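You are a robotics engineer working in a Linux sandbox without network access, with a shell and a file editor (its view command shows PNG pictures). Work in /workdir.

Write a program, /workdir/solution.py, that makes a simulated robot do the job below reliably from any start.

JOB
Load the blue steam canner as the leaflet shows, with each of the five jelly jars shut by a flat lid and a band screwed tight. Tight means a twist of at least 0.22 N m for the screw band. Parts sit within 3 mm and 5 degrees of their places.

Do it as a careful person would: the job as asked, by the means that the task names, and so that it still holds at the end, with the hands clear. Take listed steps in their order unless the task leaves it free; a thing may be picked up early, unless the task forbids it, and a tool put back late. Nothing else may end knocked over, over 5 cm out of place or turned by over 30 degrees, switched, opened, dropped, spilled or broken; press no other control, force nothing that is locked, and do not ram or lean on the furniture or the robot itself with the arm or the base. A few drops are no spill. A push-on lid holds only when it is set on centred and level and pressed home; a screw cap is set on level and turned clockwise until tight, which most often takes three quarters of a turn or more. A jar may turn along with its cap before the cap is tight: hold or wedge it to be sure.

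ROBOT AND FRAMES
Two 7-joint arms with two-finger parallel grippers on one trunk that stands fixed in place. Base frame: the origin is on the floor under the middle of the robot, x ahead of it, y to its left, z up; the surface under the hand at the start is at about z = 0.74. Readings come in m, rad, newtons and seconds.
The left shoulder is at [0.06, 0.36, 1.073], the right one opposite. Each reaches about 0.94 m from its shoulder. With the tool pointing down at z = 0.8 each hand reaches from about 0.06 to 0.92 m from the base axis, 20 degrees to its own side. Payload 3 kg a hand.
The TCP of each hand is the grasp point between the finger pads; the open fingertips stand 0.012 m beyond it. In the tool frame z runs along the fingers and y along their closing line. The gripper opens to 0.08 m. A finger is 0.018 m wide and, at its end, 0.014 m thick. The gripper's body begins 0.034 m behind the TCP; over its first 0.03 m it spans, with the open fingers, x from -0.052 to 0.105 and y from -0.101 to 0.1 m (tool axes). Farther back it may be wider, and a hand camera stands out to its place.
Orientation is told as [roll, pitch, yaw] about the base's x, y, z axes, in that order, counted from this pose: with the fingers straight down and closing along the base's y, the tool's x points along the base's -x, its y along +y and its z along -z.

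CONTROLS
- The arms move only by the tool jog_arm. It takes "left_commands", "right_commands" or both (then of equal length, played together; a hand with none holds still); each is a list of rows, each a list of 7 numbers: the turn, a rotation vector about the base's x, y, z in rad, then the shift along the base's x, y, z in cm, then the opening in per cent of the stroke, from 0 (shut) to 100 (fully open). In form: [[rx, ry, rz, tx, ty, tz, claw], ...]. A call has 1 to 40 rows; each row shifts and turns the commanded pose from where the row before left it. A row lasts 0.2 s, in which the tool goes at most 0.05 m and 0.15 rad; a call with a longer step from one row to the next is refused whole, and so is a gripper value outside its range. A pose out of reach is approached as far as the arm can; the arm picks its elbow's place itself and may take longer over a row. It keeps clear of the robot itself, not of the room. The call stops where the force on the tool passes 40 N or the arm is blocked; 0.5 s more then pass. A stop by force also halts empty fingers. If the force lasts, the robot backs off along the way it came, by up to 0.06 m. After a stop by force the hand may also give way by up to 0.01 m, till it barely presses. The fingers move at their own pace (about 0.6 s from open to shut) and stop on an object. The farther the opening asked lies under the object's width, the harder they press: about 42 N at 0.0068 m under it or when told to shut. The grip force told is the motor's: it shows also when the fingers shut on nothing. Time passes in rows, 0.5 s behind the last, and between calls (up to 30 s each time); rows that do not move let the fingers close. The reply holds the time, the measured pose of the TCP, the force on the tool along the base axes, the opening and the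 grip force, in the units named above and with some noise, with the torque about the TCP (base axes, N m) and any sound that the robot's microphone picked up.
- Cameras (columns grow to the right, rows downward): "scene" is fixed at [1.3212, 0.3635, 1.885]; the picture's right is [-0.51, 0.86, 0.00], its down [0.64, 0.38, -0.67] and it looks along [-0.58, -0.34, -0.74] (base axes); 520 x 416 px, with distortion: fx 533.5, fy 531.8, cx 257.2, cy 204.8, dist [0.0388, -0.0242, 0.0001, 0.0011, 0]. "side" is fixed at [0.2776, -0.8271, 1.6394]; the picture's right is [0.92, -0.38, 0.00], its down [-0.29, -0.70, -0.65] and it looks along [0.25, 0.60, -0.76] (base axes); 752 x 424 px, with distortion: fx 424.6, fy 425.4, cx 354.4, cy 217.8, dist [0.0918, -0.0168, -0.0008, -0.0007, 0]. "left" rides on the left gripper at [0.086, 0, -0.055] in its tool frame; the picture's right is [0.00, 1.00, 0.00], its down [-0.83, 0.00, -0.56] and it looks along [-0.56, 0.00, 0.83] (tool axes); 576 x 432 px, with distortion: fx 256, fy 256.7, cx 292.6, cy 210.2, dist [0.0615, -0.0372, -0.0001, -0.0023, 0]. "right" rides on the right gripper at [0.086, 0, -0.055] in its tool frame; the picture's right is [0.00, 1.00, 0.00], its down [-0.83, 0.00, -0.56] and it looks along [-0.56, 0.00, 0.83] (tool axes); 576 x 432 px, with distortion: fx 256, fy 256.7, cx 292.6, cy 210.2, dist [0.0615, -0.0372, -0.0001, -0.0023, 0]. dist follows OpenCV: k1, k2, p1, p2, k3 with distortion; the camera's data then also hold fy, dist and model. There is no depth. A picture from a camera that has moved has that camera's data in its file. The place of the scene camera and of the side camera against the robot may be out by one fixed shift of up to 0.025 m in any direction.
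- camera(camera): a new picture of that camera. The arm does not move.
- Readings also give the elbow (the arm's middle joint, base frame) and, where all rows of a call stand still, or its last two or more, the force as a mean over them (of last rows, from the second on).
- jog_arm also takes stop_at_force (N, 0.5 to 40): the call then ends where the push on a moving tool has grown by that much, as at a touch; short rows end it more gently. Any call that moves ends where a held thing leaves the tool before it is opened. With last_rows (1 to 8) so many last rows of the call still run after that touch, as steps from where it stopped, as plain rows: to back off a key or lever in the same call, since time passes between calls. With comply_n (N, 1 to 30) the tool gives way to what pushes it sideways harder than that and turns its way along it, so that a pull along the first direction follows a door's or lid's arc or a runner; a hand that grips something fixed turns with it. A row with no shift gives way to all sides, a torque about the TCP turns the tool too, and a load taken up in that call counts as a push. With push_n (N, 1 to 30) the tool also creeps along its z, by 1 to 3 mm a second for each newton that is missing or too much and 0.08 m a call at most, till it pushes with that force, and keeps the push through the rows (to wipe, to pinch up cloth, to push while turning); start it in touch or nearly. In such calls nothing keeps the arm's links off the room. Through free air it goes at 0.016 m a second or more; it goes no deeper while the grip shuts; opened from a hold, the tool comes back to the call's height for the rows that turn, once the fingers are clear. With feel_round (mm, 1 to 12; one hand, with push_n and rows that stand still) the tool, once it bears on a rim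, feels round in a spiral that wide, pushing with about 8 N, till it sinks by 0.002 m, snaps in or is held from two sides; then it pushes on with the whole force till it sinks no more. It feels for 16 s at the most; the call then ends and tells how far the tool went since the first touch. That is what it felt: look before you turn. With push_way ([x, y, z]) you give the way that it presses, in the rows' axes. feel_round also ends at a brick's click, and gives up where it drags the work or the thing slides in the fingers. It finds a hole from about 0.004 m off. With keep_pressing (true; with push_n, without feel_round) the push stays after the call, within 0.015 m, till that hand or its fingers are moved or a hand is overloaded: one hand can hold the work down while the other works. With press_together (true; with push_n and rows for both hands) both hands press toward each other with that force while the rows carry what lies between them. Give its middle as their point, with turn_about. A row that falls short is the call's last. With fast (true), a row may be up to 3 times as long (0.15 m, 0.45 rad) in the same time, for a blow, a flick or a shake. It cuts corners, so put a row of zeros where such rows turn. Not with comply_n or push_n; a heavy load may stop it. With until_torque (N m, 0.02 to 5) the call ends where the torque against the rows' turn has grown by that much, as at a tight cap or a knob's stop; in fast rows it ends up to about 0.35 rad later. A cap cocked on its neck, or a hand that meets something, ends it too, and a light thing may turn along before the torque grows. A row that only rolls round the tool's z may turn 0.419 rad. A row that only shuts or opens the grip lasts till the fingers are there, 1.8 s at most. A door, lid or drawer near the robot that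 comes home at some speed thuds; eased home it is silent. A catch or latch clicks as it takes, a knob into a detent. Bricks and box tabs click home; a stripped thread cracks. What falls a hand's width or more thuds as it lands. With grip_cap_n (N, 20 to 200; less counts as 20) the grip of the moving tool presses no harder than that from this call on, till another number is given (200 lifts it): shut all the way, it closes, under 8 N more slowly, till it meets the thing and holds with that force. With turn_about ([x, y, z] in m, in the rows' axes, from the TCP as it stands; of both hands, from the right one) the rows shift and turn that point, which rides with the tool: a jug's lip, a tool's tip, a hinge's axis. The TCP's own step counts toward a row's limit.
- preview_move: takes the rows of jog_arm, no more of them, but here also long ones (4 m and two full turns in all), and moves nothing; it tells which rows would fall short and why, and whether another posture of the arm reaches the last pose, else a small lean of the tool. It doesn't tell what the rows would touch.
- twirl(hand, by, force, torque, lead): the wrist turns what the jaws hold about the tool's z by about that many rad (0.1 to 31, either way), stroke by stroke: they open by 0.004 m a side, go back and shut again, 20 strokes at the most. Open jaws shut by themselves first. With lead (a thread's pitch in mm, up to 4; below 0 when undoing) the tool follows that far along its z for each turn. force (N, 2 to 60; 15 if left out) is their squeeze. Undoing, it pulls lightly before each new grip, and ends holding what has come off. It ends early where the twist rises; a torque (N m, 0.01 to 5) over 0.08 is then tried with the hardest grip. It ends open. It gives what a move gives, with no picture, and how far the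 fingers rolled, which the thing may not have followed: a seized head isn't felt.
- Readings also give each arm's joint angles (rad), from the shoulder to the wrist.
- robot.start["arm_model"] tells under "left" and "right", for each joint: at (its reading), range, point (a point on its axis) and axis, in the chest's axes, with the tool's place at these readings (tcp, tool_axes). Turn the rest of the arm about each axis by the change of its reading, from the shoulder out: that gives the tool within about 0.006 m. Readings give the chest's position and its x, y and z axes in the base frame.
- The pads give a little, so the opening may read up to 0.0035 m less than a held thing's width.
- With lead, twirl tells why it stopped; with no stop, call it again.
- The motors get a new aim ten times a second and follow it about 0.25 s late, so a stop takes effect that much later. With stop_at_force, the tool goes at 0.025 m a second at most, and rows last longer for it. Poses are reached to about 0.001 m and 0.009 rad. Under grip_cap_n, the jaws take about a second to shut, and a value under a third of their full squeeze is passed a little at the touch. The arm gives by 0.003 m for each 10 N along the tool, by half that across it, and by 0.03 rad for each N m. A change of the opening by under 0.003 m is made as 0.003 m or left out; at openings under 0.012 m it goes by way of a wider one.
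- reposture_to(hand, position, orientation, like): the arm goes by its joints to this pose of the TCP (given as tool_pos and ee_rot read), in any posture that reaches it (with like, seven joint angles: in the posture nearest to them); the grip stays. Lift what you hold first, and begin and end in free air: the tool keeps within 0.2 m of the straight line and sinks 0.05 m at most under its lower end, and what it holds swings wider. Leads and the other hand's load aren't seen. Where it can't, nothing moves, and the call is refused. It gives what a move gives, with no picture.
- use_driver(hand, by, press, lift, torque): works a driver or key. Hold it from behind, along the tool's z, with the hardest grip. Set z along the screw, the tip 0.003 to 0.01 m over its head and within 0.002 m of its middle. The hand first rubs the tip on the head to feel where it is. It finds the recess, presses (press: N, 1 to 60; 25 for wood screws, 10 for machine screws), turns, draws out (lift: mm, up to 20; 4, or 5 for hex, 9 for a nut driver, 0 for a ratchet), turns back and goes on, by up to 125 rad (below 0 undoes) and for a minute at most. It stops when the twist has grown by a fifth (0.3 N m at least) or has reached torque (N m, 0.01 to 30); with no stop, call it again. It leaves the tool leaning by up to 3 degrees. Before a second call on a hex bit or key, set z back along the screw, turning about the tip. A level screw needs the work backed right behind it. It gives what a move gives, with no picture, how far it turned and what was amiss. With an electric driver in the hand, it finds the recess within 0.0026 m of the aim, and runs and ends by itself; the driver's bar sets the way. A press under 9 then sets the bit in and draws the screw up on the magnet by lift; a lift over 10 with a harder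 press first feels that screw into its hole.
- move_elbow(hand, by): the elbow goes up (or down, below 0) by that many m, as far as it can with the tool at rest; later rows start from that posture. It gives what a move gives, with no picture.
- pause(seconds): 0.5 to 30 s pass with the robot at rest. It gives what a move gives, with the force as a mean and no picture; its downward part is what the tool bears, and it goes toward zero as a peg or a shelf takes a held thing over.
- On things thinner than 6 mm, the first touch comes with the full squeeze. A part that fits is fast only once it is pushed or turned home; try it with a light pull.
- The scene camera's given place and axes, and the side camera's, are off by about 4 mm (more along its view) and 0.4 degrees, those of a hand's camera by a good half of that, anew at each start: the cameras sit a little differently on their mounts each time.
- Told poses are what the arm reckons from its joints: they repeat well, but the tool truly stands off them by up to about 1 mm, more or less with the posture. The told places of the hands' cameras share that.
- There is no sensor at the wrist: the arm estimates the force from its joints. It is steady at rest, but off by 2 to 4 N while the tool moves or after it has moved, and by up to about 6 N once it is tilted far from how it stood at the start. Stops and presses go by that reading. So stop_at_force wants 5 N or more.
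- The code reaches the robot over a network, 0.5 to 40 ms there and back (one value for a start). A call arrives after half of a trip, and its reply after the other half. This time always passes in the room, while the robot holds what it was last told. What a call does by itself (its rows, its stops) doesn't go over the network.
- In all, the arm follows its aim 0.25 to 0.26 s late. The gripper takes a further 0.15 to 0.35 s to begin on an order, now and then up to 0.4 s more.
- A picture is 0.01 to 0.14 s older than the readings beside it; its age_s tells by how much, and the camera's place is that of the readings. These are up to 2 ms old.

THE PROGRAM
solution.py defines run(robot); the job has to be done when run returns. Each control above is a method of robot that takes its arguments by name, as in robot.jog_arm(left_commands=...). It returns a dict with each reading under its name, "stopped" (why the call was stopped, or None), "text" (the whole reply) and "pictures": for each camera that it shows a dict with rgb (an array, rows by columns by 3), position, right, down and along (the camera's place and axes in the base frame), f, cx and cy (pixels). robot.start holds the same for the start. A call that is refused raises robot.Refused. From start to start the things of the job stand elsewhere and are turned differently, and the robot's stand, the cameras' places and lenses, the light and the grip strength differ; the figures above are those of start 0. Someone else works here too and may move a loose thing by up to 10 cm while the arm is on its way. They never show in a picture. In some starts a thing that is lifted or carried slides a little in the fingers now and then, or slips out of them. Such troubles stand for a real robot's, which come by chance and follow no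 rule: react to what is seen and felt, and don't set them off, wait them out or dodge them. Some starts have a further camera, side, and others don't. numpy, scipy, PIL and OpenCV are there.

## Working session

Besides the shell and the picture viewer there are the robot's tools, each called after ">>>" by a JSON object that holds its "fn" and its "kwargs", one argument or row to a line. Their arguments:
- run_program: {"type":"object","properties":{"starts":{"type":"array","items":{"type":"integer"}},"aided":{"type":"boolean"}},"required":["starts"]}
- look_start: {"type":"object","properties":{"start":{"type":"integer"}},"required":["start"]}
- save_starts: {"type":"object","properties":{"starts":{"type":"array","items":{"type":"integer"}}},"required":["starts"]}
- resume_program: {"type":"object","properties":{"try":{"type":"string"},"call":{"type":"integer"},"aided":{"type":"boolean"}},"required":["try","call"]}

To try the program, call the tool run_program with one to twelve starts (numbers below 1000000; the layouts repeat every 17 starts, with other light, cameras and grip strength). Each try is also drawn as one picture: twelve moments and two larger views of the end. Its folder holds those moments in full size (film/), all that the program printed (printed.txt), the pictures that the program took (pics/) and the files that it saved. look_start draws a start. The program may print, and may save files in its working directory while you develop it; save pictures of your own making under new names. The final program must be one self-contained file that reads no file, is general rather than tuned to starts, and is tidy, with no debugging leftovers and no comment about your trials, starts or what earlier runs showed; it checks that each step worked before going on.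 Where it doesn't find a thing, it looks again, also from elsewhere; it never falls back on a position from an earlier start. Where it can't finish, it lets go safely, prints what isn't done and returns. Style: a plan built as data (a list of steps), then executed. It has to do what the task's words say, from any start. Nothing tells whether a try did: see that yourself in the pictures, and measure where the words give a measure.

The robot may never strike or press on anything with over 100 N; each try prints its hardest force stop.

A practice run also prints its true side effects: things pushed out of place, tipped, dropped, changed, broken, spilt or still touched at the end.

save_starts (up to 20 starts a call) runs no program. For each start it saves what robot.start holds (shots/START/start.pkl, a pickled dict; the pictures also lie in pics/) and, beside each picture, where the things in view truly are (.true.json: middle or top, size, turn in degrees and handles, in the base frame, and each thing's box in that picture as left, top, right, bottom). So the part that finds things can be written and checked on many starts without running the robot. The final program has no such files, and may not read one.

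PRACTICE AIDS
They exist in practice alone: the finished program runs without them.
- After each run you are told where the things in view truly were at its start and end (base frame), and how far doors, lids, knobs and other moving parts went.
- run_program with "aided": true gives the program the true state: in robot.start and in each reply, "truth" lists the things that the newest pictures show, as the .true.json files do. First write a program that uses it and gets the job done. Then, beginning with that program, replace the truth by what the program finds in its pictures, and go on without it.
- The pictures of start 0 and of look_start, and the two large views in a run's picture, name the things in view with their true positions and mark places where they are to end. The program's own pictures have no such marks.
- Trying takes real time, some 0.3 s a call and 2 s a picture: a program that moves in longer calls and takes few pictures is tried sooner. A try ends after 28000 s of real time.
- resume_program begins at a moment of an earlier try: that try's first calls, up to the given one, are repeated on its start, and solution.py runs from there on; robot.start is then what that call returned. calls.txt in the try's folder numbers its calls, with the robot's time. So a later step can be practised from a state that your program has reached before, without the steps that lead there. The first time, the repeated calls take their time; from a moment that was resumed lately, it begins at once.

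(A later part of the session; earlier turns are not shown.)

```bash
cd /workdir/dev; sed -n 1,430p job.py
```

```text
class Job:
    """What is known of the table and the canner, and the steps of the work."""

    def __init__(self, robot):
        readings = dict(robot.start)
        self.left, self.right = Arm(robot, readings, "left"), Arm(robot, readings, "right")
        self.pan = None
        self.rack, self.rack_yaw = None, None
        self.pockets = ["empty"] * 5  # then jar, lid, band, screwed, lifted and tight
        self.jars = np.zeros((5, 3))
        self.dome = None
        self.table = {kind: [] for kind in SHAPES}
        self.misses = {kind: [] for kind in SHAPES}
        self.views = []
        self.attempt = 0

    def missing(self):
        """How many things of each kind are still outside the canner."""
        jars, lids, bands = np.cumsum([self.pockets.count(state) for state in ("empty", "jar", "lid")])
        return {"rack": int(self.rack is None), "jar": jars, "lid": lids, "band": bands,
                "shut jar": self.pockets.count("lifted"), "dome": int(self.dome is None), "block": 1}

    def seated(self):
        """The feet of the jars that stand in the rack."""
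        return [foot for foot, state in zip(self.jars, self.pockets) if state not in ("empty", "lifted")]

    # Getting about

    @property
    def cruise(self):
        """The height at which a hand passes over everything."""
        return CRUISE if self.dome is None else HIGH

    def other(self, arm):
        return self.right if arm is self.left else self.left

    def route(self, arm, point, axes):
        """Up, in from the leaflet and the edge of the reach, across while turning, out and down."""
        height = max(point[2], HIGH if arm.hold and arm.hold.kind == "dome" else self.cruise)
        swing = Rotation.from_matrix(axes @ arm.axes.T).magnitude()
        if apart(point, arm.pos) < 0.008 and swing < 0.05:
            return [(point, axes)]

        def inside(end):
            end = at(end, max(height, end[2]))
            end[0] = min(end[0], np.inf if self.pan is None else self.pan[0] + 0.02)
            return end - max(0.0, apart(end, arm.shoulder) - 0.70) * heading(bearing(end, arm.shoulder))

        poses = [(at(arm.pos, max(height, arm.pos[2])), arm.axes)]
        if apart(point, arm.pos) > 0.04 or swing > 0.2:
            poses += [(inside(arm.pos), arm.axes), (inside(point), axes)]
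        poses += [(at(point, height), axes)]
        path = arm.path([(arm.within_reach(*pose), pose[1]) for pose in poses], 0.044)[1:]
        return [(arm.within_reach(*pose), pose[1]) for pose in path] + [(point, axes)]

    def travel(self, arm, point, axes):
        """Take the route to a pose; where a joint comes to its end on the way, set out anew from home."""
        if arm.lobby is not None:
            arm.straighten()
        try:
            arm.follow(self.route(arm, point, axes))
        except OutOfReach:
            arm.straighten()
            arm.follow(self.route(arm, point, axes))

    def park(self, arm):
        """Take the hand home, out of the other one's way, and undo any drift of the elbow."""
        if np.linalg.norm(arm.pos - arm.home) > 0.02:
            self.travel(arm, arm.home, attitude(0))
        if abs(arm.read("joint angles") - EASY_POSTURE).max() > 0.55:
            arm.straighten()

    def arm_for(self, point, usual, reach=0.86):
        """The usual arm, unless only the other one gets there; the idle one is taken out of the way."""
        arm = min((usual, self.other(usual)), key=lambda one: max(reach, apart(point, one.shoulder)))
        self.park(self.other(arm))
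        return arm

    def obstacles(self, point, spare, within):
        """Rings (x, y, inner radius, outer radius, top) for the things round a point, but for those within spare."""
        things = [(kind, foot) for kind, feet in self.table.items() for foot in feet]
        things += [("jar", foot) for foot in self.seated()]
        things += [(kind, foot) for kind, foot in (("rack", self.rack), ("dome", self.dome)) if foot is not None]
        things = [(kind, foot) for kind, foot in things if apart(foot, point) >= spare] + [("pan", self.pan)]
        rings = [(*foot[:2], *radii, foot[2] + top) for kind, foot in things for *radii, top in SHAPES[kind]]
        return np.array([one for one in rings if apart(one, point) < one[3] + within]).reshape(-1, 5)

    def awkwardness(self, arm, point, yaws, lean, opening, spare=0.012):
        """How badly the hand fits at the point with each of the yaws; infinite where it can't."""
        axes = attitude(yaws, lean)
        hand = point + hand_outline(opening) @ axes.swapaxes(1, 2)
        rings = np.r_[self.obstacles(point, spare, 0.15), [(0, 0, -1, 9, TABLE - 0.001)]]
        away = apart(hand[:, :, None], rings)
        gaps = np.maximum(np.maximum(away - rings[:, 3], rings[:, 2] - away), hand[..., 2:] - rings[:, 4]).min(1)
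        x, y, z = np.moveaxis(hand - self.pan, -1, 0)
        leaflet = ((x - 0.15 - 0.36 * z) * (abs(y) < 0.3)).max(1).clip(0)
        roll = abs(wrap(yaws - arm.easy_yaw(point)))
        stretch = np.maximum(arm.stretch(point, axes), arm.stretch(point + 0.04 * UP, axes))
        cost = ((1 - gaps / 0.012).clip(0) ** 2).sum(1) + 15 * leaflet + 0.01 * roll ** 2 + lean ** 2
        cost += 20 * (stretch - 0.69).clip(0)
        return np.where((gaps.min(1) > -0.002) & (roll < 2.55) & (stretch < 0.706), cost, np.inf)

    def choose(self, arm, picks, place, opening, most):
        """The number of the pick that suits the hand best, and its attitudes there and at the place, with one lean."""
        options = []
        for lean in np.linspace(-most, most, 2 * round(most / 0.07) + 1):
            *costs, later = (self.awkwardness(arm, point, YAWS, lean, opening) for point in (*picks, place))
            options += [(cost.min() + later.min(), number, YAWS[[cost.argmin(), later.argmin()]], lean)
                        for number, cost in enumerate(costs)]
        cost, number, yaws, lean = min(options, key=lambda one: one[0])
        require(np.isfinite(cost), f"the {arm.name} hand has no room or reach there")
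        return number, *attitude(yaws, lean)

    # Looking

    def look_at(self, arm, point, roll, height):
        """A view straight down on a point, with the wrist rolled from the middle of its range."""
        yaw = arm.easy_yaw(point) + roll
        self.travel(arm, arm.within_reach(at(point, height), attitude(yaw)), attitude(yaw))
        return arm.look()

    def seek(self, arm, near, find):
        """What find makes of the hand's view; where that is nothing, of views from other sides."""
        found, upright = find(arm.look()), turn(-yaw_of(arm.axes) * UP) @ arm.axes
        point = at(near, max(arm.pos[2] + 0.01, CRUISE - 0.02))
        yaws = arm.easy_yaw(near) + np.array([1.6, 0.0, -1.6])
        for yaw in sorted(yaws, key=lambda yaw: -abs(wrap(yaw - yaw_of(arm.axes))))[:2]:
            if found is None:
                axes = turn(yaw * UP) @ upright
                self.travel(arm, arm.within_reach(point, axes), axes)
                found = find(arm.look())
        return found

    def sight(self, arm, kind, near, half=0.012):
        """The foot of a thing near a point that the hand is over."""
        foot = self.seek(arm, near, lambda view: locate(view, kind, near, half))
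        require(foot is not None, f"the {kind} isn't where it was")
        return foot

    def sight_round(self, arm, kind, near, half=0.015):
        """A thing's foot as the mean of views from three sides."""
        feet = [locate(self.look_at(arm, near, roll, HIGH), kind, near, half) for roll in (2.1, 0.0, -2.1)]
        feet = np.array([foot for foot in feet if foot is not None])
        require(len(feet) > 1 and np.ptp(feet, 0).max() < 0.72 * half, f"the {kind} isn't where it was")
        return feet.mean(0)

    def survey(self):
        """Find the pan and all that still stands on the table."""
        self.views = []
        for arm in (self.left, self.right):
            self.overlook(arm, (0.52, arm.side * 0.28), -0.2)
        rough = self.find_pan() if self.pan is None else self.pan
        x, y, _ = AHEAD if rough is None else rough
        for arm in (self.right, self.left):
            self.overlook(arm, (x - 0.2, y + arm.side * 0.1), -0.2)
            self.overlook(arm, (min(x - 0.02, 0.7), y + arm.side * 0.33), -0.1)
        foot = self.find_pan()
        require(foot is not None, "the pan isn't in view")
        self.move_pan(foot, 0.008)
        for kind, count in self.missing().items():
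            self.table[kind] = self.find_loose(kind, count)
        if not self.table["rail"]:
            pairs = [(a, b) for a, b in itertools.combinations(self.table["lid"], 2) if apart(a, b) < 0.07]
            self.table["rail"] = [a + share * (b - a) for a, b in pairs for share in np.linspace(-0.35, 1.35, 8)]
        self.table["meter"] = self.find_glints()[:1]

    def find_pan(self):
        """The pan's foot in the survey's views, or None; once it is covered, going by the dome's knob."""
        kind, z = ("pan", TABLE) if self.dome is None else ("dome", self.dome[2])
        found = search(self.views, kind, at(AHEAD, z), 0.32)
        return at(found[0][1], TABLE) if found else None

    def overlook(self, arm, point, lean):
        """Add a view from high over a point to the survey; each new attempt looks from another place."""
        self.park(self.other(arm))
        arm.opening = 0.08
        self.travel(arm, at(point, 1.06) + (0, (0.0, 0.04, -0.04)[self.attempt % 3], 0), attitude(0, lean))
        self.views.append(arm.look())

    def find_glints(self):
        """Places where the thermometer may be, the likeliest first: the leaflet and the table's edge glint too."""
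        taken = [(self.pan, 0.11)] + [(foot, SHAPES[kind][0][1] + 0.008) for kind in PARTS for foot in self.table[kind]]
        front = min([self.pan[0] - 0.2] + [point[0] for point in self.table["rail"]]) - 0.03
        points = [point for _, point in search_patches(self.views, "metal", self.pan, (0.26, 0.66))
                  if point[0] > front and all(apart(point, foot) > radius for foot, radius in taken)]
        return sorted(points, key=lambda point: point[0] > self.pan[0] + 0.19 and abs(point[1] - self.pan[1]) < 0.24)

    def move_pan(self, foot, slack=0.0):
        """Note where the pan is seen; what it holds goes along when it has really moved."""
        if self.pan is not None and apart(foot, self.pan) > 0.008 and self.rack is not None:
            self.rack, self.jars = self.rack + foot - self.pan, self.jars + foot - self.pan
            self.dome = None if self.dome is None else at(foot, self.dome[2])
        if self.pan is None or apart(foot, self.pan) > slack:
            self.pan = foot

    def doubt(self, kind, foot):
        """What speaks against a find: lids belong on their rail, a band looks like a shut jar, a close look failed."""
        alike = sum(apart(foot, band) < 0.06 for band in self.table["band"]) if kind == "shut jar" else 0
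        misses = sum(apart(foot, other) < 0.025 for other in self.misses[kind])
        return 0.05 * (foot[2] < RAIL) + 0.3 * alike + 0.2 * misses

    def find_loose(self, kind, count):
        """The likeliest feet of so many parts; a mere patch of the right colour may be one that has fallen over."""
        if not count:
            return []
        levels, half = (RAIL, TABLE) if kind == "lid" else (TABLE,), (0.32, 0.66)
        found = [one for z in levels for one in search(self.views, kind, at(self.pan, z), half)]
        if kind in BODIES:
            patches = search_patches(self.views, BODIES[kind].patches[0][2], self.pan, half)
            found += [(0.15 * score, point) for score, point in patches]
        feet = []
        for _, foot in sorted(found, key=lambda one: self.doubt(kind, one[1]) - one[0]):
            near = min(apart(foot, arm.shoulder) for arm in (self.left, self.right)) < 0.92
            if near and apart(foot, self.pan) > 0.115 and all(apart(foot, other) > 0.04 for other in feet):
                feet.append(foot)
        return feet[:count]

    def calibrate_camera(self, arm):
        """Learn the true place of the hand's camera from three views of the rack's steam holes."""
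        foot = self.loose("rack")[0] if self.rack is None else self.rack
        self.park(self.other(arm))
        found = calibrate([self.look_at(arm, foot, arm.side * roll, 0.88) for roll in (2, 0, -2)], foot)
        self.misses["rack"] += [] if found else [foot]
        require(found, "the rack's holes aren't clear")
        arm.camera.mount, foot, self.rack_yaw = found
        if self.rack is None:
            self.table["rack"] = [foot]
        else:
            self.rack = foot

    def loose(self, kind):
        """The feet of the parts of a kind that are seen on the table."""
        require(self.table[kind], f"no {kind} is in view")
        return self.table[kind]

    # Taking and setting down

    def approach(self, arm, kind, foot, axes, opening):
        """Hover close over a thing; returns its foot once two looks agree on it."""
        arm.opening, top = opening, LOOKS[kind].circles[-1 if kind == "rack" else 0][1]
        self.travel(arm, arm.within_reach(at(foot, max(CRUISE, foot[2] + top + 0.06)), axes), axes)
        first = self.sight(arm, kind, foot, 0.007 if kind == "knob" else 0.02)
        require(apart(first, foot) < 0.012, f"the {kind} has moved")
        self.travel(arm, first + (top + 0.026) * UP, axes)
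        foot = self.sight(arm, kind, first, 0.008)
        require(apart(first, foot) < 0.006, f"the {kind} is moving")
        self.travel(arm, foot + (top + 0.022) * UP, axes)
        arm.align(foot + (top + 0.022) * UP, axes)
        return foot

    def grasp(self, arm, kind, point, width):
        """Close on a thing at this point. For a lid the fingertips may rest on the table, and the grip is light."""
        if kind == "lid" and arm.axes[2, 2] < -0.8:
            left = arm.creep(point + 0.005 * UP) + 0.005
            left = arm.creep(point, step=0.0004, force=5) if left < 0.007 else left
        else:
            left = arm.creep(point)
        if left > 0.0036:
            self.table["bump"] += [arm.pos + arm.axes @ (0, side * (arm.width / 2 + 0.007), 0.012) for side in (-1, 1)]
            raise Trouble(f"the hand met something on its way to the {kind}")
        self.table["bump"] = []
        arm.grip(0.0, 20 if kind == "lid" else 200)
        require(arm.holds(width), f"the {kind} isn't properly between the fingers")

    def fetch(self, arm, kind, seat):
        """Take the handiest part of a kind off the table; returns the hand's attitude for setting it on the seat."""
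        part, feet = PARTS[kind], self.loose(kind)
        self.park(self.other(arm))
        foot = feet[0]
        try:
            points = [grip_point(kind, foot) for foot in feet]
            number, pick, place = self.choose(arm, points, seat + part.grip * UP, part.opening, part.lean)
            foot = feet.pop(number)
            foot = self.approach(arm, kind, foot, pick, part.opening)
        except Trouble:
            self.misses[kind].append(foot)
            if kind in BODIES and self.put_right(self.arm_for(foot, arm, 0.78), kind, foot):
                self.misses[kind].pop()
            raise
        self.grasp(arm, kind, grip_point(kind, foot), part.width)
        arm.hold = Hold(kind, arm.pos[2] - foot[2], arm.pos, pick)
        arm.move(arm.pos + 0.015 * UP, pick, step=0.008)
        require(arm.holds(part.width), f"the {kind} slipped out")
        return place

    def lower(self, arm, seat, axes, hover, depth, aim=None):
        """Set what the hand holds on its seat, which aim finds anew in a view; depth is how far it goes in.

        Where it lands on an edge instead, the places round about are tried in turn.
        """
        kind, drop = arm.hold.kind, max(arm.hold.drop, FINGERTIP)
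        above = arm.within_reach(seat + (drop + hover) * UP, axes)
        for aside in PROBES * (0.0013 if kind == "band" else 0.0022):
            self.travel(arm, above, axes)
            require(arm.width > 0.01, f"the {kind} slipped out")
            view = arm.look()
            slide = 0.0 if kind == "lid" else slide_of(view, kind, arm.pos - drop * UP)
            if aim:
                found = aim(view)
                seat = self.seek(arm, seat, aim) if found is None else found
                require(seat is not None, f"the place for the {kind} isn't where it was")
            point = seat + (drop + slide) * UP + turn(yaw_of(axes) * UP) @ aside
            self.travel(arm, point + (depth + 0.005) * UP, axes)
            arm.align(point + (depth + 0.005) * UP, axes)
            arm.creep(point - (min(0.004, depth / 2) + max(slide, 0.0)) * UP, step=0.0015, force=6)
            require(arm.width > 0.01, f"the {kind} slipped out")
            if arm.pos[2] - point[2] < np.clip(depth - 0.0013, 0.003, 0.006):
                return seat
        raise Trouble(f"the {kind} doesn't go into its place")

    def release(self, arm, opening, rise=0.05):
        """Open the fingers and draw them up."""
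        arm.grip(opening)
        arm.hold = None
        arm.move(arm.pos + 0.02 * UP, step=0.01)
        arm.move(arm.within_reach(arm.pos + (rise - 0.02) * UP, arm.axes))

    def let_go(self):
        """Put back whatever is held, then take both hands clear."""
        for arm in sorted((self.left, self.right), key=lambda one: one.hold is not None):
            if arm.hold and arm.width > 0.003:
                self.travel(arm, arm.within_reach(arm.hold.origin + 0.08 * UP, arm.hold.axes), arm.hold.axes)
                arm.creep(at(arm.hold.origin, max(arm.hold.origin[2] - 0.006, TABLE + 0.014)), step=0.003)
            arm.hold = None
            if arm.opening == 0:
                arm.grip(min(0.08, arm.width + 0.012))
            if arm.lobby is None:
                arm.jog(arm.rows([(arm.within_reach(arm.pos + 0.04 * UP, arm.axes), arm.axes)], 0.015))
            self.park(arm)

    # Things that lie anyhow

    def inspect(self, arm, kind, near):
        """The middle and axis of a thing near a point, from views all round it, or None."""
        rolls, in_rack = np.array([2.3, 1.15, 0.0, -1.15, -2.3]), apart(near, self.pan) < 0.09
        cameras = near - 0.07 * heading(arm.easy_yaw(near) + rolls)
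        rolls = rolls if in_rack else rolls[apart(cameras, self.pan) > 0.11][:4]
        views = [self.look_at(arm, near, roll, self.cruise) for roll in rolls]
        fit, middle, axis = find_body(views, kind, near, RESTS_IN_RACK if in_rack else BODIES[kind].rests)
        return (middle, axis) if fit > BODIES[kind].fit else None

    def grip_across(self, arm, point, axis, opening, later):
        """The hand's best attitude for closing across an axis; later tells the cost of that axis in the tool's axes."""
        yaws = wrap(bearing(axis, UP) + YAWS)
        yaws, options = yaws[abs(attitude(yaws)[..., 1] @ axis) < 0.06], []
        for lean in np.linspace(-0.96, 0.96, 41):
            costs = self.awkwardness(arm, point, yaws, lean, opening)
            options += [(cost + later(axis @ axes), axes) for cost, axes in zip(costs, attitude(yaws, lean))
                        if np.isfinite(cost)]
        require(options, f"the {arm.name} hand has no room or reach there")
        return min(options, key=lambda one: one[0])[1]

    def take(self, arm, kind, point, axes, width):
        """Come down on a thing, take it and draw it out from under the pan's rim."""
        arm.opening = min(width + 0.016, 0.059)
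        self.travel(arm, point + 0.052 * UP, axes)
        arm.align(point + 0.05 * UP, axes)
        self.grasp(arm, kind, point, width)
        arm.hold = Hold(kind, 0.0, arm.pos, axes)
        clear = (point[2] < 0.78) * max(0.0, 0.136 - apart(point, self.pan)) * heading(bearing(point, self.pan))
        arm.follow([(point + 0.008 * UP, axes), (point + 0.012 * UP + clear, axes)], step=0.008)
        require(arm.holds(width), f"the {kind} slipped out")

    def set_aside(self, arm, kind, height, lean):
        """Give what the hand holds a free spot to be put back on, turned so that it can't roll to the table's front."""
        spots = level_grid(self.pan + (-0.09, -self.pan[1], height), (0.09, 0.3), 0.015).reshape(-1, 3)
        rings = self.obstacles(self.pan, 0.0, np.inf)
        room = (apart(spots[:, None], rings) - rings[:, 3]).min(1).clip(max=0.12)
        far = np.maximum(apart(spots, self.left.shoulder), apart(spots, self.right.shoulder))
        spot = spots[np.argmax(room - 0.05 * far - (far - 0.76).clip(0))]
        yaws = arm.easy_yaw(spot) + np.r_[-2.3:-0.8:0.1, 0.9:2.4:0.1]
        costs = self.awkwardness(arm, spot, yaws, lean, 0.064) + np.sin(yaws) ** 2
        arm.hold = Hold(kind, 0.0, spot, attitude(yaws[costs.argmin()], lean))

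    def face_off(self, arm, middle, lean, roll=0.0):
        """Hold a thing's middle before the other hand's open fingers, both hands leaning alike and this one rolled."""
        other, meeting = self.other(arm), np.array([self.pan[0] - 0.17, 0.0, CRUISE if lean < 1 else 1.0])
        axes, facing = (attitude(-one.side * np.pi / 2, lean) for one in (arm, other))
        axes, other.opening = axes @ turn(-arm.side * roll * UP), 0.066
        self.park(arm)
        arm.reach_in(meeting - axes @ middle, axes)
        other.reach_in(meeting - 0.07 * facing[:, 2], facing)

    def gauge(self, arm, kind, middle, axis):
        """Measure a thing in the hand from three sides; its middle and axis are in the tool's axes."""
        other, views = self.other(arm), [self.left.look(), self.right.look()]
        other.roll(-other.side * np.pi / 2)
        views.append(other.look())
        other.roll(other.side * np.pi / 2)
        fit, middle, axis = find_held(views, kind, arm.pos, arm.axes, middle, axis)
        require(fit > 0.1 and arm.width > 0.003, f"the {kind} isn't in the hand")
        return (middle - arm.pos) @ arm.axes, axis @ arm.axes

    def hand_over(self, giver, kind, middle, axis, lean, depth, width):
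        """Pass a thing to the other hand, which takes it from its top, depth short of its middle and leaning by lean.

        Its middle and axis are given in the giver's axes and returned in the taker's.
        """
        taker = self.other(giver)
        crossed = np.pi / 2 if kind in ("lid", "band") else 0.0
        self.face_off(giver, middle, (np.pi + lean + np.arctan2(axis[0], axis[2])) / 2, crossed)
        middle, axis = self.gauge(giver, kind, middle, axis)
        middle, axis, facing = giver.pos + giver.axes @ middle, giver.axes @ axis, taker.axes
        taker.align(middle - (depth + 0.027) * facing[:, 2], facing)
        self.grasp(taker, kind, middle - depth * facing[:, 2], width)
        giver.grip(0.064)
        giver.hold = None
        height, tipped = (PARTS[kind].grip, 0.0) if kind in PARTS else (STEM_TIP - 0.005, 0.6)
        self.set_aside(taker, kind, height, lean + tipped)
        giver.move(giver.pos - 0.05 * giver.axes[:, 2], step=0.01)
        return taker, (middle - taker.pos) @ taker.axes, axis @ taker.axes

    def put_right(self, arm, kind, near):
        """Whether there is a part near this point; if so, take it so that it is put back upright on a free spot."""
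        found = self.inspect(arm, kind, near)
        if not found or any(apart(found[0], foot) < 0.018 for foot in self.seated()):
            return False
        (middle, axis), part, half = found, PARTS[kind], BODIES[kind].half
        self.table[kind] = [foot for foot in self.table[kind] if apart(foot, middle) > 0.03]
        depth, flat, in_rack = part.grip - half, abs(axis[2]) > 0.6, apart(middle, self.pan) < 0.1
        point = middle + depth * axis * (np.sign(axis[2]) if flat else -1.0 * ("jar" in kind and not in_rack))
        point[2] = max(point[2], OVER_PAN * in_rack, TABLE + part.grip * flat)
        axes = self.grip_across(arm, point, axis, 0.059, lambda own: 300 * own[0] ** 2 if flat else 1 + own[0])
        self.take(arm, kind, point, axes, part.width)
        middle, axis = (middle - arm.hold.origin) @ axes, axis @ axes
        if not in_rack and (axis[2] > 0.6 or "jar" in kind and axis[0] < -0.6):
            self.hand_over(arm, kind, middle, axis, 0.0, depth, part.width)
        elif flat:
```

```bash
cd /workdir/dev; sed -n 431,900p job.py
```

```text
            self.set_aside(arm, kind, part.grip, 0.0)
        else:
            lean = 0.45 * np.sign(-axis[0]) if kind == "band" else np.clip(np.arctan(-axis[2] / axis[0]), -0.35, 0.6)
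            self.set_aside(arm, kind, part.width / 2, lean)
        return True

    # The rack

    def load_rack(self):
        """Set the rack in the middle of the pan."""
        arm, part = self.right, PARTS["rack"]
        if self.rack is None:
            arm = self.arm_for(self.loose("rack")[0], arm)
            self.move_pan(self.sight_round(arm, "pan", self.pan))
            seat = at(self.pan, part.seat)
            self.lower(arm, seat, self.fetch(arm, "rack", seat), 0.06, 0.034)
            self.release(arm, part.opening, 0.07)
            self.rack = seat
        self.rack = self.sight(arm, "rack", self.rack)

    def centre_rack(self):
        """Shift the rack back to the pan's middle where the work has moved it."""
        for _ in range(3):
            foot = self.sight_round(self.arm_for(self.rack, self.right), "knob", self.rack, 0.007)
            self.rack, self.jars = foot, self.jars + foot - self.rack
            if apart(self.rack, self.pan) < 0.0013:
                return
            self.turn_rack(0.0)

    def serve(self, arm, state, reach):
        """The next pocket in this state; the rack is turned first if none of them is within the reach."""
        due = np.array([one == state for one in self.pockets])

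        def distances(angle):
            return np.where(due, apart(pocket_floors(self.rack, self.rack_yaw + angle), arm.shoulder), np.inf)

        def merit(angle):
            excess = distances(angle) - (reach - 0.004)
            return (excess < 0).sum() - 0.1 * abs(angle) - 20 * max(0.0, excess.min())

        if distances(0).min() > reach:
            self.turn_rack(max(np.radians(np.arange(-180, 180, 4)), key=merit))
        return int(np.argmax(np.where(distances(0) <= max(reach, distances(0).min()), distances(0), 0)))

    def turn_rack(self, angle):
        """Turn the rack in the pan by its knob, taking its weight off the pan meanwhile."""
        arm, part = self.arm_for(self.rack, self.right), PARTS["rack"]
        count = int(abs(angle) / 1.05) + 1
        for stroke in [angle / count] * count:
            point, yaws, options = self.rack + (part.grip + 0.002) * UP, np.radians(np.arange(-180, 180, 6)), []
            for lean in np.linspace(-0.24, 0.24, 9):
                free = arm.stretch(point, attitude(yaws + stroke, lean)) < 0.704
                free &= abs(wrap(yaws - arm.easy_yaw(point)) + stroke) < 2.55
                costs = np.where(free, self.awkwardness(arm, point, yaws, lean, 0.030), np.inf)
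                options.append((costs.min(), yaws[costs.argmin()], lean))
            cost, yaw, lean = min(options)
            require(np.isfinite(cost), "the hand has no room at the rack's knob")
            foot = self.approach(arm, "knob", self.rack, attitude(yaw, lean), 0.030)
            self.grasp(arm, "knob", at(foot, point[2]), part.width)
            start, way = arm.pos, at(self.pan - arm.pos, 0).clip(-0.004, 0.004)
            poses = [(start + share * way + 0.0045 * UP, attitude(yaw + share * stroke, lean))
                     for share in np.linspace(0, 1, 16)]
            arm.follow(poses + [(start + way, poses[-1][1])], step=0.0015)
            self.rack, self.jars = at(start + way, part.seat), self.jars + at(start + way - self.rack, 0)
            self.note_turn(stroke)
            self.release(arm, 0.030, 0.08)
            self.follow_rack(arm.look(), np.linspace(-stroke, 0.1 * stroke, 45))

    def note_turn(self, angle):
        self.rack_yaw += angle
        self.jars = self.rack + (self.jars - self.rack) @ turn(angle * UP).T

    def follow_rack(self, view, angles):
        """Note by which of these angles the rack is turned from where it should be, going by the jars in it."""
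        play, turns = level_grid(np.zeros(3), 0.004, 0.001).reshape(-1, 1, 3), turn(np.outer(angles, UP))
        fits = []
        for foot, state in zip(self.jars, self.pockets):
            if state != "empty":
                kind, z = TOPS[state]
                feet = (at(self.rack, z) + turns @ at(foot - self.rack, 0) + play).reshape(-1, 3)
                fits.append((circle_fit(view, kind, feet) * coloured(view, kind, feet)).reshape(-1, len(angles)))
        fits = ndimage.gaussian_filter1d(np.max(fits, 1).mean(0), 1.0)
        require(fits.max() > 0.18, "the jars in the rack aren't clear")
        self.note_turn(angles[fits.argmax()])

    # Jars, lids and bands

    def sight_pocket(self, view, pocket):
        """The middle of a pocket's floor, going by the steam holes in view, or None."""
        yaw, dots, holes = match_holes(view, self.rack, self.rack_yaw + RACK_PLAY)
        own = holes // 7 == pocket
        if own.sum() < 3 and len(holes) < 10:
            return None
        errors = dots - rack_holes(self.rack, yaw)[holes]
        self.rack_yaw = yaw if len(holes) >= 10 else self.rack_yaw
        return pocket_floors(self.rack, yaw)[pocket] + np.median(errors[own] if own.sum() >= 3 else errors, 0)

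    def got_there(self, arm, kind, seat, within):
        """Whether a try that went wrong has left the part on its seat all the same, in two views out of three."""
        if not self.attempt:
            return False
        self.park(self.other(arm))
        half = max(0.006, within)
        feet = [locate(self.look_at(arm, seat, roll, self.cruise), kind, seat, half) for roll in (1.3, 0.0, -1.3)]
        return sum(foot is not None and apart(foot, seat) < within for foot in feet) > 1

    def clear_pocket(self, arm, kind, pocket, seat):
        """Check that a pocket's floor shows; if not, take out the jar that has fallen there."""

        def floor(view):
            holes = match_holes(view, self.rack, self.rack_yaw + RACK_PLAY)[2]
            return seat if sum(holes // 7 == pocket) >= 5 else None

        if self.seek(arm, seat, floor) is None:
            require(not self.put_right(arm, kind, seat), f"the {kind} leaned in the rack and is taken out")

    def seat_jar(self, arm, kind, pocket, seat):
        """Bring a jar from the table into a pocket."""
        if not self.got_there(arm, kind, seat, 0.0035):
            if self.attempt:
                self.clear_pocket(arm, kind, pocket, seat)
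            axes = self.fetch(arm, kind, seat)
            seat = self.lower(arm, seat, axes, 0.1, 0.012, lambda view: self.sight_pocket(view, pocket))
            self.release(arm, PARTS[kind].opening)
        foot = self.sight(arm, kind, seat)
        require(apart(foot, seat) < 0.004, f"the {kind} isn't in its pocket")
        self.jars[pocket] = foot

    def load_jar(self):
        """Stand a jar in the next empty pocket."""
        pocket = self.serve(self.left, "empty", 0.835)
        self.seat_jar(self.left, "jar", pocket, pocket_floors(self.rack, self.rack_yaw)[pocket])
        self.pockets[pocket] = "jar"

    def sight_top(self, view, kind, pocket, z):
        """The point at the level z over the jar or lid in a pocket, or None."""
        foot = locate(view, kind, at(self.jars[pocket], PARTS[kind].seat), 0.01)
        if foot is None:
            return None
        self.jars[pocket] = at(foot, PARTS["jar"].seat)
        return at(foot, z)

    def load_lid(self):
        """Bring a lid over a jar until the fingertips all but touch the rim, and let it sink on."""
        arm, part = self.right, PARTS["lid"]
        pocket = self.serve(arm, "jar", 0.785)
        rim = at(self.jars[pocket], JAR_RIM + 0.0002)
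        if not self.got_there(arm, "lid", at(rim, part.seat), 0.028):
            axes = self.fetch(arm, "lid", rim)
            rim = self.lower(arm, rim, axes, 0.04, 0.0, lambda view: self.sight_top(view, "jar", pocket, rim[2]))
            self.release(arm, part.opening, 0.04)
        self.centre_lid(arm, at(rim, part.seat))
        self.pockets[pocket] = "lid"

    def centre_lid(self, arm, seat):
        """Check that a lid lies squarely on its jar; if not, push it there."""
        for _ in range(5):
            foot = self.sight(arm, "lid", seat, 0.026)
            if apart(foot, seat) < 0.0019:
                return
            (self.sweep_lid if apart(foot, seat) > 0.0045 else self.square_lid)(arm, foot, seat)
        require(apart(self.sight(arm, "lid", seat), seat) < 0.0045, "the lid lies askew")

    def sweep_lid(self, arm, foot, seat):
        """Straddle a lid that lies far out on its jar, feel for the rim and slide the lid in just above it."""
        point, yaws = at(foot, JAR_RIM + FINGERTIP), bearing(foot, seat) + np.radians([-90, 90])
        axes = attitude(yaws[self.awkwardness(arm, point + 0.003 * UP, yaws, 0.0, 0.062).argmin()])
        arm.opening = 0.062
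        self.travel(arm, point + 0.015 * UP, axes)
        arm.align(point + 0.006 * UP, axes)
        arm.creep(point - 0.0015 * UP, step=0.0004, force=5)
        level = max(arm.pos[2], point[2] - 0.0005) + 0.0005
        arm.move(at(foot, level), axes)
        arm.grip(0.05)
        arm.move(at(seat + 0.0035 * unit(seat - foot), level), axes, step=0.002)
        self.release(arm, 0.056, 0.045)

    def square_lid(self, arm, foot, seat):
        """Centre a lid that is a little out by closing the fingers round the jar's neck."""
        point = seat + 0.008 * UP
        yaws = (bearing(foot, seat) + np.radians([[-90], [90]]) + np.linspace(-0.3, 0.3, 5)).ravel()
        axes = attitude(yaws[self.awkwardness(arm, point, yaws, 0.0, 0.06).argmin()])
        arm.opening = 0.06
        self.travel(arm, point + 0.02 * UP, axes)
        self.grasp(arm, "lid", point, 0.046)
        self.release(arm, 0.056, 0.045)

    def wound_back(self, arm, seat):
        """The hand's attitude at a band with the wrist wound far back and the fingers clear of the next jars."""
        yaws = arm.easy_yaw(seat) + np.arange(1.7, 2.45, 0.1)
        return attitude(yaws[self.awkwardness(arm, seat + PARTS["band"].grip * UP, yaws, 0.0, 0.058).argmin()])

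    def load_band(self):
        """Set a band on a jar, unless one is in the making; the hand stays on it for screwing."""
        if {"band", "screwed", "lifted"} & set(self.pockets):
            return
        arm, part = self.right, PARTS["band"]
        pocket = self.serve(arm, "lid", 0.785)
        seat = at(self.jars[pocket], part.seat)
        if not self.got_there(arm, "band", seat, 0.007):
            self.fetch(arm, "band", seat)
            axes = self.wound_back(arm, seat)
            self.lower(arm, seat, axes, 0.05, 0.007, lambda view: self.sight_top(view, "lid", pocket, part.seat))
        self.pockets[pocket] = "band"

    def screw_down(self):
        """Turn the loose band down its jar's thread, as far as it goes while the jar is free to turn along."""
        self.load_band()
        if "band" not in self.pockets:
            return
        arm, part, pocket = self.right, PARTS["band"], self.pockets.index("band")
        seat = at(self.jars[pocket], part.seat)
        axes, drop = (arm.axes, arm.hold.drop) if arm.hold else (self.wound_back(arm, seat), part.grip)
        if not arm.hold:
            self.park(self.left)
            self.pockets[pocket] = "lid"  # until the band is found on it
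            self.grasp(arm, "band", self.approach(arm, "band", seat, axes, 0.058) + drop * UP, part.width)
            self.pockets[pocket] = "band"
        arm.hold, rows = None, int((wrap(yaw_of(axes) - arm.easy_yaw(seat)) + 2.3) / 0.14)
        for stroke in range(4):
            if stroke > 1 and arm.pos[2] < seat[2] + drop - 0.004:
                break
            if stroke:
                point = arm.pos
                arm.grip(0.058)
                arm.follow([(point + 0.016 * UP, arm.axes), (point + 0.016 * UP, axes)], step=0.008)
                self.grasp(arm, "band", point, part.width)
            arm.jog([arm.row(-0.14 * UP)] * rows, push_n=9, until_torque=0.4)
        self.pockets[pocket] = "screwed"
        self.release(arm, 0.058, 0.03)

    def tighten(self):
        """Lift a jar by its band, hold it with the other hand, twist the band tight and set the jar back."""
        self.screw_down()
        if "lifted" in self.pockets:
            pocket = self.pockets.index("lifted")
            self.seat_jar(self.right, "shut jar", pocket, self.jars[pocket].copy())
            self.pockets[pocket] = "screwed"
        arm, helper, part, pocket = self.right, self.left, PARTS["band"], self.pockets.index("screwed")
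        station, back = np.array([self.pan[0] - 0.17, 0.0, 0.93]), np.array([0.0, 1.0, 0.0])
        level, across = attitude(-np.pi / 2, 1.56), attitude(np.pi / 2)
        seat = at(self.jars[pocket], PARTS["jar"].seat)
        self.park(helper)
        _, axes, _ = self.choose(arm, [seat + 0.063 * UP], seat + 0.063 * UP, 0.058, 0.0)
        self.jars[pocket] = self.approach(arm, "shut jar", seat, axes, 0.060)
        self.grasp(arm, "band", self.jars[pocket] + 0.063 * UP, part.width)
        arm.hold, self.pockets[pocket] = Hold("shut jar", arm.pos[2] - seat[2], arm.pos, axes), "lifted"
        arm.move(arm.pos + 0.02 * UP, axes, step=0.008)
        self.travel(arm, station + 0.037 * UP, across)
        require(arm.holds(part.width), "the jar slipped out")
        helper.opening = 0.075
        helper.reach_in(station + 0.07 * back, level)
        helper.align(station + 0.04 * back, level)
        self.pockets[pocket] = "band"  # should the band have come up alone
        self.grasp(helper, "jar", station, PARTS["jar"].width)
        self.pockets[pocket] = "lifted"
        tight = self.twist(arm, station + 0.037 * UP)
        helper.grip(0.075)
        self.park(helper)
        self.lower(arm, seat, axes, 0.1, 0.012, lambda view: self.sight_pocket(view, pocket))
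        self.release(arm, 0.058)
        self.jars[pocket] = self.sight(arm, "shut jar", seat)
        require(tight, "the band doesn't get tight")
        self.pockets[pocket] = "tight"

    def twist_felt(self, count):
        """The twist that each hand reads, as a mean over some readings."""
        readings = [self.right.call("pause", seconds=0.5) for _ in range(count)]
        return np.mean([(one["right_torque"][2], -one["left_torque"][2]) for one in readings], 0)

    def twist(self, arm, point):
        """Turn the band clockwise, stroke by stroke; tells whether it has resisted well over the twist asked for."""

        def grip_anew(yaw):
            """Returns what the hands read while there is no twist between them."""
            arm.grip(0.059)
            arm.jog(arm.rows([(point, attitude(yaw + 0.05)), (point, attitude(yaw))], 0.01) + [arm.row()] * 2)
            idle = self.twist_felt(5)
            arm.grip(0.0)
            return idle

        felt = []
        for step in range(150):
            if step % 25 == 0:
                idle = grip_anew(np.pi / 2 + 0.6)
            arm.jog([arm.row(-0.025 * UP, -0.000012 * UP)] * 2)
            felt.append(np.mean(self.twist_felt(3) - idle))
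            tight = max(felt) > 0.5 or sum(twist > 0.32 for twist in felt) >= 3
            if tight:
                break
        grip_anew(np.pi / 2)
        return tight

    # The dome and the thermometer

    def load_dome(self):
        """Set the dome on the pan."""
        arm, part = self.left, PARTS["dome"]
        self.park(self.right)
        if self.dome is None:
            self.move_pan(self.sight_round(arm, "pan", self.pan), 0.005)
            seat = at(self.pan, part.seat)
            self.lower(arm, seat, self.fetch(arm, "dome", seat), 0.07, 0.012)
            self.release(arm, part.opening)
            self.dome = seat
        self.dome = self.sight(arm, "dome", self.dome)

    def spot_meter(self):
        """The arm to take the thermometer with, its dial's middle and the way that the dial faces."""
        self.survey()
        for point in self.find_glints()[:6]:
            arm = self.arm_for(point, self.right)
            found = self.inspect(arm, "thermometer", point)
            if found:
                self.table["meter"] = []
                return arm, *found
        raise Trouble("the thermometer isn't in view")

    def over_knob(self, arm, lean):
        """How awkward it is for the hand to reach the dome's knob with this lean, and the best yaw for it."""
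        costs = self.awkwardness(arm, self.dome + (KNOB_TOP + 0.009) * UP, YAWS, lean, 0.052, spare=0.0)
        return costs.min(), YAWS[costs.argmin()]

    def take_by_stem(self, arm, dial, face):
        """Take the thermometer that lies on its face and pass it to the other hand."""
        point = dial - 0.03 * face
        _, axes, _ = self.choose(arm, [point], point, 0.023, 0.63)
        self.take(arm, "thermometer", point, axes, 2 * STEM_RADIUS)
        lean = min(np.arange(0, -0.65, -0.05), key=lambda lean: self.over_knob(self.other(arm), lean)[0])
        return self.hand_over(arm, "thermometer", (dial - point) @ axes, face @ axes, lean, 0.003, 2 * DIAL_RADIUS)

    def take_by_rim(self, arm, dial, face):
        """Take the thermometer so that the hand fits over the knob; where it can't, move it to a free spot first."""
        axes = self.grip_across(arm, dial, face, 0.056, lambda own: min(99, self.over_knob(arm, upright_lean(own))[0]))
        point = dial - 0.003 * axes[:, 2]
        self.take(arm, "thermometer", point, axes, 2 * DIAL_RADIUS)
        if not np.isfinite(self.over_knob(arm, upright_lean(face @ axes))[0]):
            self.set_aside(arm, "thermometer", point[2] - TABLE, np.arcsin(-axes[2, 0]))
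            raise Trouble("the thermometer lay too closely hemmed in and is moved")
        self.face_off(arm, (dial - point) @ axes, 1.3)
        return arm, (dial - point) @ axes, face @ axes

    def load_meter(self):
        """Take the thermometer, measure how it sits in the hand and put its stem into the dome's knob."""
        if self.got_there(self.left, "dial", self.dome, 0.005):
            return
        arm, dial, face = self.spot_meter()
        arm, dial, face = (self.take_by_stem if face[2] < -0.5 else self.take_by_rim)(arm, dial, face)
        for again in range(4):
            if again:
                self.face_off(arm, dial, 1.3)
            dial, face = self.gauge(arm, "thermometer", dial, face)
            self.park(self.other(arm))
            if self.insert_meter(arm, dial, face):
                return
        raise Trouble("the stem doesn't go into the knob")

    def insert_meter(self, arm, dial, face):
        """Tells whether the stem went into the knob; if not, the hand still holds the thermometer."""
        lean = upright_lean(face)
        cost, yaw = self.over_knob(arm, lean)
        require(np.isfinite(cost), "the hand has no room at the dome's knob")
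        axes = attitude(yaw, lean)
        axes = turn(np.cross(axes @ face, UP)) @ axes
        home = (KNOB_TOP + DIAL_HALF) * UP - axes @ dial
        viewing = attitude(yaw, max(lean, -0.2))
        self.park(arm)
        self.travel(arm, arm.within_reach(self.dome + home + 0.1 * UP, viewing), viewing)
        self.dome = self.sight(arm, "dome", self.dome)
        point = self.dome + home
        self.travel(arm, arm.within_reach(point + 0.07 * UP, axes), axes)
        arm.align(point + (STEM_TIP + 0.003) * UP, axes)
        arm.creep(point - 0.002 * UP, step=0.003, force=6)
        if arm.pos[2] - point[2] > 0.01:
            arm.jog([arm.row()] * 3, push_n=8, feel_round=5, push_way=[0, 0, -1])
        require(arm.width > 0.03, "the thermometer slipped out")
        if arm.pos[2] - point[2] > 0.01:
            return False
        self.release(arm, 0.052)
        require(apart(self.sight(arm, "dial", self.dome), self.dome) < 0.006, "the thermometer isn't in the knob")
        return True
```

```bash
cd /workdir; ls runs | tail -5; ls runs/069* ; cat dev/pl.py dev/pp.py dev/dv.py dev/t46.py dev/t42.py; cat dev/ends.py
```

```text
069_start507
069_start508
069_start509
069_start510
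069_start511
runs/069_start500:
calls.txt
film
film.png
pics
printed.txt
solution.py

runs/069_start501:
calls.txt
film
film.png
pics
printed.txt
solution.py

runs/069_start502:
calls.txt
film
film.png
pics
printed.txt
solution.py

runs/069_start503:
calls.txt
film
film.png
pics
printed.txt
solution.py

runs/069_start504:
calls.txt
film
film.png
pics
printed.txt
solution.py

runs/069_start505:
calls.txt
film
film.png
pics
printed.txt
solution.py

runs/069_start506:
calls.txt
film
film.png
pics
printed.txt
solution.py

runs/069_start507:
calls.txt
film
film.png
pics
printed.txt
solution.py

runs/069_start508:
calls.txt
film
film.png
pics
printed.txt
solution.py

runs/069_start509:
calls.txt
film
film.png
pics
printed.txt
solution.py

runs/069_start510:
calls.txt
film
film.png
pics
printed.txt
solution.py

runs/069_start511:
calls.txt
film
film.png
pics
printed.txt
solution.py
# pl.py RUN [t0 t1]: the pictures of a clean run with their call numbers, times and camera places
import sys,glob,json,os
run=sys.argv[1]; t0,t1=(float(sys.argv[2]),float(sys.argv[3])) if len(sys.argv)>2 else (0,1e9)
cams=[l.split() for l in open(f'/workdir/runs/{run}/calls.txt') if l.split()[3:4]==['camera']]
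pics=sorted((f for f in glob.glob(f'/workdir/runs/{run}/pics/*.json') if not os.path.basename(f).startswith('000')),key=lambda f:int(os.path.basename(f).split('_')[0]))
for c,f in zip(cams,pics):
    if t0<=float(c[1])<=t1:
        j=json.load(open(f)); print(f"#{c[0]} {c[1]}s {os.path.basename(f)[:-5]} {[round(x,2) for x in j['position']]}",end=' | ')
print(len(cams),len(pics))
import sys,cv2,numpy as np,glob
sys.path.insert(0,'/workdir/dev')
run=sys.argv[1]; n=int(sys.argv[2]); ims=[]
for a in sys.argv[3:]:
    f=glob.glob(f'/workdir/runs/{run}/pics/{a}_*.png')[0]; im=cv2.imread(f); cv2.putText(im,f.split('/')[-1],(5,20),0,.6,(0,255,255),2); ims.append(im)
while len(ims)%n: ims.append(ims[0]*0)
cv2.imwrite('/workdir/v/a.png',np.vstack([np.hstack(ims[i:i+n]) for i in range(0,len(ims),n)]))
import sys,os,pickle,glob; sys.path.insert(0,'/workdir/dev')
import lib
from lib import pk,save,grid
for _f in ('head','consts','view','find'):
    if os.path.exists(f'/workdir/dev/{_f}.py'): exec(compile(open(f'/workdir/dev/{_f}.py').read(),_f,'exec'))
def hand(p):
    d=lambda h:np.linalg.norm(np.array(p['state'][h+'_tool_pos'])-p['pic']['position']); return min(('left','right'),key=d)
WOOD={}
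def V(p,mount=np.zeros(6),run=None):
    h=hand(p); s=p['state']; cam=Camera(); cam.mount=mount
    if run:
        if (run,h) not in WOOD:
            q=sorted(glob.glob(f'/workdir/runs/{run}/p*_{h}_*.pkl'))[0]; q=pickle.load(open(q,'rb')); c=Camera(); View(q['pic'],c,np.array(q['state'][h+'_tool_pos']),Rotation.from_euler('xyz',q['state'][h+'_ee_rot']).as_matrix()@TOOL_DOWN,.08); WOOD[run,h]=c.wood
        cam.wood=WOOD[run,h]
    return View(p['pic'],cam,np.array(s[h+'_tool_pos']),Rotation.from_euler('xyz',s[h+'_ee_rot']).as_matrix()@TOOL_DOWN,s[h+'_width'])
def TT(p,name): return [t for t in p['truth'] if name in t['name']]
def TC(p,name): return [np.array(t['centre']) for t in TT(p,name)]
S11=(17,19,20,21,30,18,22,23,28,31,32,26)
def draw(v,curves,k=2,col=(0,255,0)):
    im=cv2.resize(v.picture['rgb'],None,fx=k,fy=k,interpolation=cv2.INTER_CUBIC)
    for u,w in ((v.pixels(np.concatenate([np.reshape(c,(-1,3)) for c in curves]))+.5)*k-.5) if len(curves) else []:
        if abs(u)<1e4 and abs(w)<1e4: cv2.circle(im,(int(round(u)),int(round(w))),1,col,-1)
    return im
def truecal(run,h):
    f=f'/workdir/dev/cache_{run}_{h}.pkl'
    if os.path.exists(f): return pickle.load(open(f,'rb'))
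    D=[]
    for p in pk(run,f'p*_{h}_*.pkl'):
        t=TT(p,'rack')[0]; c=np.array(t['centre']); z=.751 if c[2]<.773 else .755
        if c[2]>.777 or np.linalg.norm(c-p['pic']['position'])>.27: continue
        v=V(p); d=dark_dots(v,at(c,z),.1); H=rack_holes([*c[:2],np.radians(t['yaw']-18)],z)
        if len(d) and len(match(d,H,.006)[0])>=13: D.append((v,v.pixels(d),H,z))
    x=np.zeros(6+3*len(D))
    if not D: return x
    def HH(x,k,H): c=H.mean(0); q=x[6+3*k:9+3*k]; return (H-c)@turn([0,0,q[2]]).T+c+[q[0],q[1],0]
    for g in (.007,.003):
        M=[]
        for k,(v,uv,H,z) in enumerate(D): v.remount(x[:6]); M.append(match(v.ground(uv,z),HH(x,k,H),g))
        def fn(x):
            for v,*_ in D: v.remount(x[:6])
            return np.concatenate([(v.pixels(HH(x,k,H)[i])-uv[d]).ravel()*.3 for k,((v,uv,H,z),(d,i)) in enumerate(zip(D,M))]+[x[:3]/.006,x[3:6]/.008,x[6:]/np.tile([.0005,.0005,.005],len(D))])
        x=least_squares(fn,x,loss='soft_l1',x_scale=.001).x
    pickle.dump(x[:6],open(f,'wb')); return x[:6]
R9=[f'009_start{s}' for s in (1,2,3,4,6,9)]; R11=[f'011_start{s}' for s in S11]
def views(runs,pat):
    for r in runs:
        for f in sorted(glob.glob(f'/workdir/runs/{r}/{pat}')):
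            p=pickle.load(open(f,'rb')); p['name']=r[:3]+'_'+r.split('start')[1]+'/'+os.path.basename(f)[:-4]; yield p,V(p,truecal(r,hand(p)),r)
def nearest(p,v,name): return min(TC(p,name),key=lambda c:apart(c,v.tcp))
def shots(ss):
    for s in ss:
        st=lib.load(s); T=lib.alltruth(s)
        for h in ('left','right'):
            p={'pic':st['pictures'][h],'state':st,'truth':T,'name':f'shot{s}/{h}'}; yield p,V(p)

NAME={'pan':'pan','rack':'rack','jar':'jelly','lid':'sealing','band':'band','dome':'dome'}
FOOT={'pan':.74,'rack':.74,'jar':.74,'lid':.758,'band':.74,'dome':.74}
np.set_printoptions(linewidth=200,suppress=True)
def C(f):
    p=pickle.load(open(f,'rb')); p['pic']['rgb']=cv2.imdecode(p['pic']['rgb'],1); p['name']=f.split('runs/')[1][:-4].replace('start','')
    h=p['hand']; s=p['state']; cam=Camera(); cam.mount=p['mount']; cam.wood=p['wood']
    return p,View(p['pic'],cam,np.array(s[h+'_tool_pos']),Rotation.from_euler('xyz',s[h+'_ee_rot']).as_matrix()@TOOL_DOWN,s[h+'_width'])
def CS(pat): return (C(f) for f in sorted(glob.glob('/workdir/runs/'+pat+'.pkl')))
def show(pats,n=3,name='a',k=1):
    ims=[]
    for pat in pats:
        for p,v in CS(pat):
            im=p['pic']['rgb'].copy(); cv2.putText(im,p['name'],(5,20),0,.55,(255,255,0),2); ims.append(im)
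    save(name,grid(ims,n),k)
def meter_curves(d,a):
    u=unit(np.cross(a,[.6,.7,.4])); w=np.cross(a,u); x,y,_=ring(DIAL_RADIUS,0,30).T; rim=x[:,None]*u+y[:,None]*w
    return [d+rim-DIAL_HALF*a,d+rim+DIAL_HALF*a,d+np.linspace(0,STEM_TIP,10)[:,None]*a]
def meter_crop(v,d,a,h=50,k=4):
    im=cv2.copyMakeBorder(draw(v,meter_curves(d,a),k),999,999,999,999,0); u,w=(v.pixels(d+.01*a)*k).astype(int).clip(-500,2500)+999; return im[w-h*k:w+h*k,u-h*k:u+h*k]
import json
def PV(run,n,cams={},opening=.08):
    """A View of a clean run's picture (mount not calibrated)."""
    f=glob.glob(f'/workdir/runs/{run}/pics/{int(n):03d}_*.png')[0]; h=f[:-4].split('_')[-1]
    def mk(f,cam):
        j=json.load(open(f[:-3]+'json')); j['rgb']=cv2.imread(f)[...,::-1].copy()
        for k in ('position','right','down','along'): j[k]=np.array(j[k])
        B=np.array([j['right'],j['down'],j['along']]).T; own=np.array([[0,1,0],[-.829,0,-.559],[-.559,0,.829]]).T
        tool=Rotation.from_matrix(B@own.T).as_matrix(); tcp=j['position']-tool@[.086,0,-.055]
        return View(j,cam,tcp,tool,opening)
    if (run,h) not in cams:
        cams[run,h]=Camera(); mk(sorted(g for g in glob.glob(f'/workdir/runs/{run}/pics/*_{h}.png') if '/000_' not in g)[0],cams[run,h])
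    return mk(f,cams[run,h])
from dv import *
import sys
# survey margins on the first six views of clean runs
for run in sys.argv[1:]:
    ns=sorted(os.path.basename(g)[:3] for g in glob.glob(f'/workdir/runs/{run}/pics/*.png') if '/000_' not in g and len(os.path.basename(g).split('_')[0])==3)[:6]
    vs=[PV(run,n) for n in ns]
    pan=at(search(vs,'pan',AHEAD,.32)[0][1],TABLE); s=run[4:]
    for kind,z,n in (('rack',TABLE,1),('jar',TABLE,5),('lid',RAIL,5),('band',TABLE,5),('dome',TABLE,1)):
        f=[(sc,ft) for sc,ft in search(vs,kind,at(pan,z),(.32,.66)) if apart(ft,pan)>.115]+[(0,0)]*6
        col=[np.average([v.read(v.colours[LOOKS[kind].colour],ft+ring(*LOOKS[kind].probe)).sum() for v in vs])/max(1e-3,np.average([v.read(v.free,ft+ring(*LOOKS[kind].probe)).sum() for v in vs])) for sc,ft in f[:n] if sc]
        s+=f' | {kind} {f[n-1][0]:.2f}/{f[n][0]:.2f} c{min(col) if col else 0:.2f}'
    print(s,flush=True)
from dv import *
run='063_start414'; pan=np.array([.81,-.089,.74])
for ns in ((788,791,793,795,798,800),(820,823,825,827,830,832),(851,854,856,858,861,863)):
    vs=[PV(run,n) for n in ns]
    for z in (RAIL,TABLE):
        print(z,[(round(float(s),2),f[:2].round(3).tolist()) for s,f in search(vs,'lid',at(pan,z),(.32,.66))][:8])
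    print('patch',[(round(float(s),2),f[:2].round(3).tolist()) for s,f in search_patches(vs,'metal',pan,(.32,.66))][:10])
    f=np.array([[.611,-.09,.74]])
    print([ (round(float(circle_fit(v,'lid',level_grid(f[0],.006,.001).reshape(-1,3)).max()),2), round(float(v.read(v.colours['metal'],f+ring(.012,.002)).mean()),2)) for v in vs])
v=vs[2]; save('a',np.hstack([v.picture['rgb'],np.dstack([v.colours['jelly'],v.colours['gold'],v.colours['metal']])*255]).astype(np.uint8),1)
import cv2,glob,numpy as np,sys,os,json
ims=[]
for d in sorted(sum((glob.glob(f'/workdir/runs/{r}_start*') for r in sys.argv[1:]),[])):
    fs=sorted(glob.glob(d+'/pics/*.png'),key=lambda f:int(os.path.basename(f).split('_')[0]))
    def gold(f):
        a=cv2.imread(f).astype(int); b,g,r=a[...,0],a[...,1],a[...,2]; return ((b>r+12)).mean()
    near=[f for f in fs[-32:] if 0.97<json.load(open(f[:-3]+'json'))['position'][2]<1.02 and json.load(open(f[:-3]+'json'))['along'][2]<-.7]
    f=near[0] if near else fs[-1]
    for f in (f,):
        im=cv2.imread(f)[20:360,90:490].copy(); cv2.putText(im,d[-3:],(5,25),0,.9,(0,255,255),2); ims.append(cv2.resize(im,None,fx=.7,fy=.7,interpolation=cv2.INTER_AREA))
while len(ims)%6: ims.append(ims[0]*0)
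cv2.imwrite('/workdir/v/ends.png',np.vstack([np.hstack(ims[i:i+6]) for i in range(0,len(ims),6)]))
```

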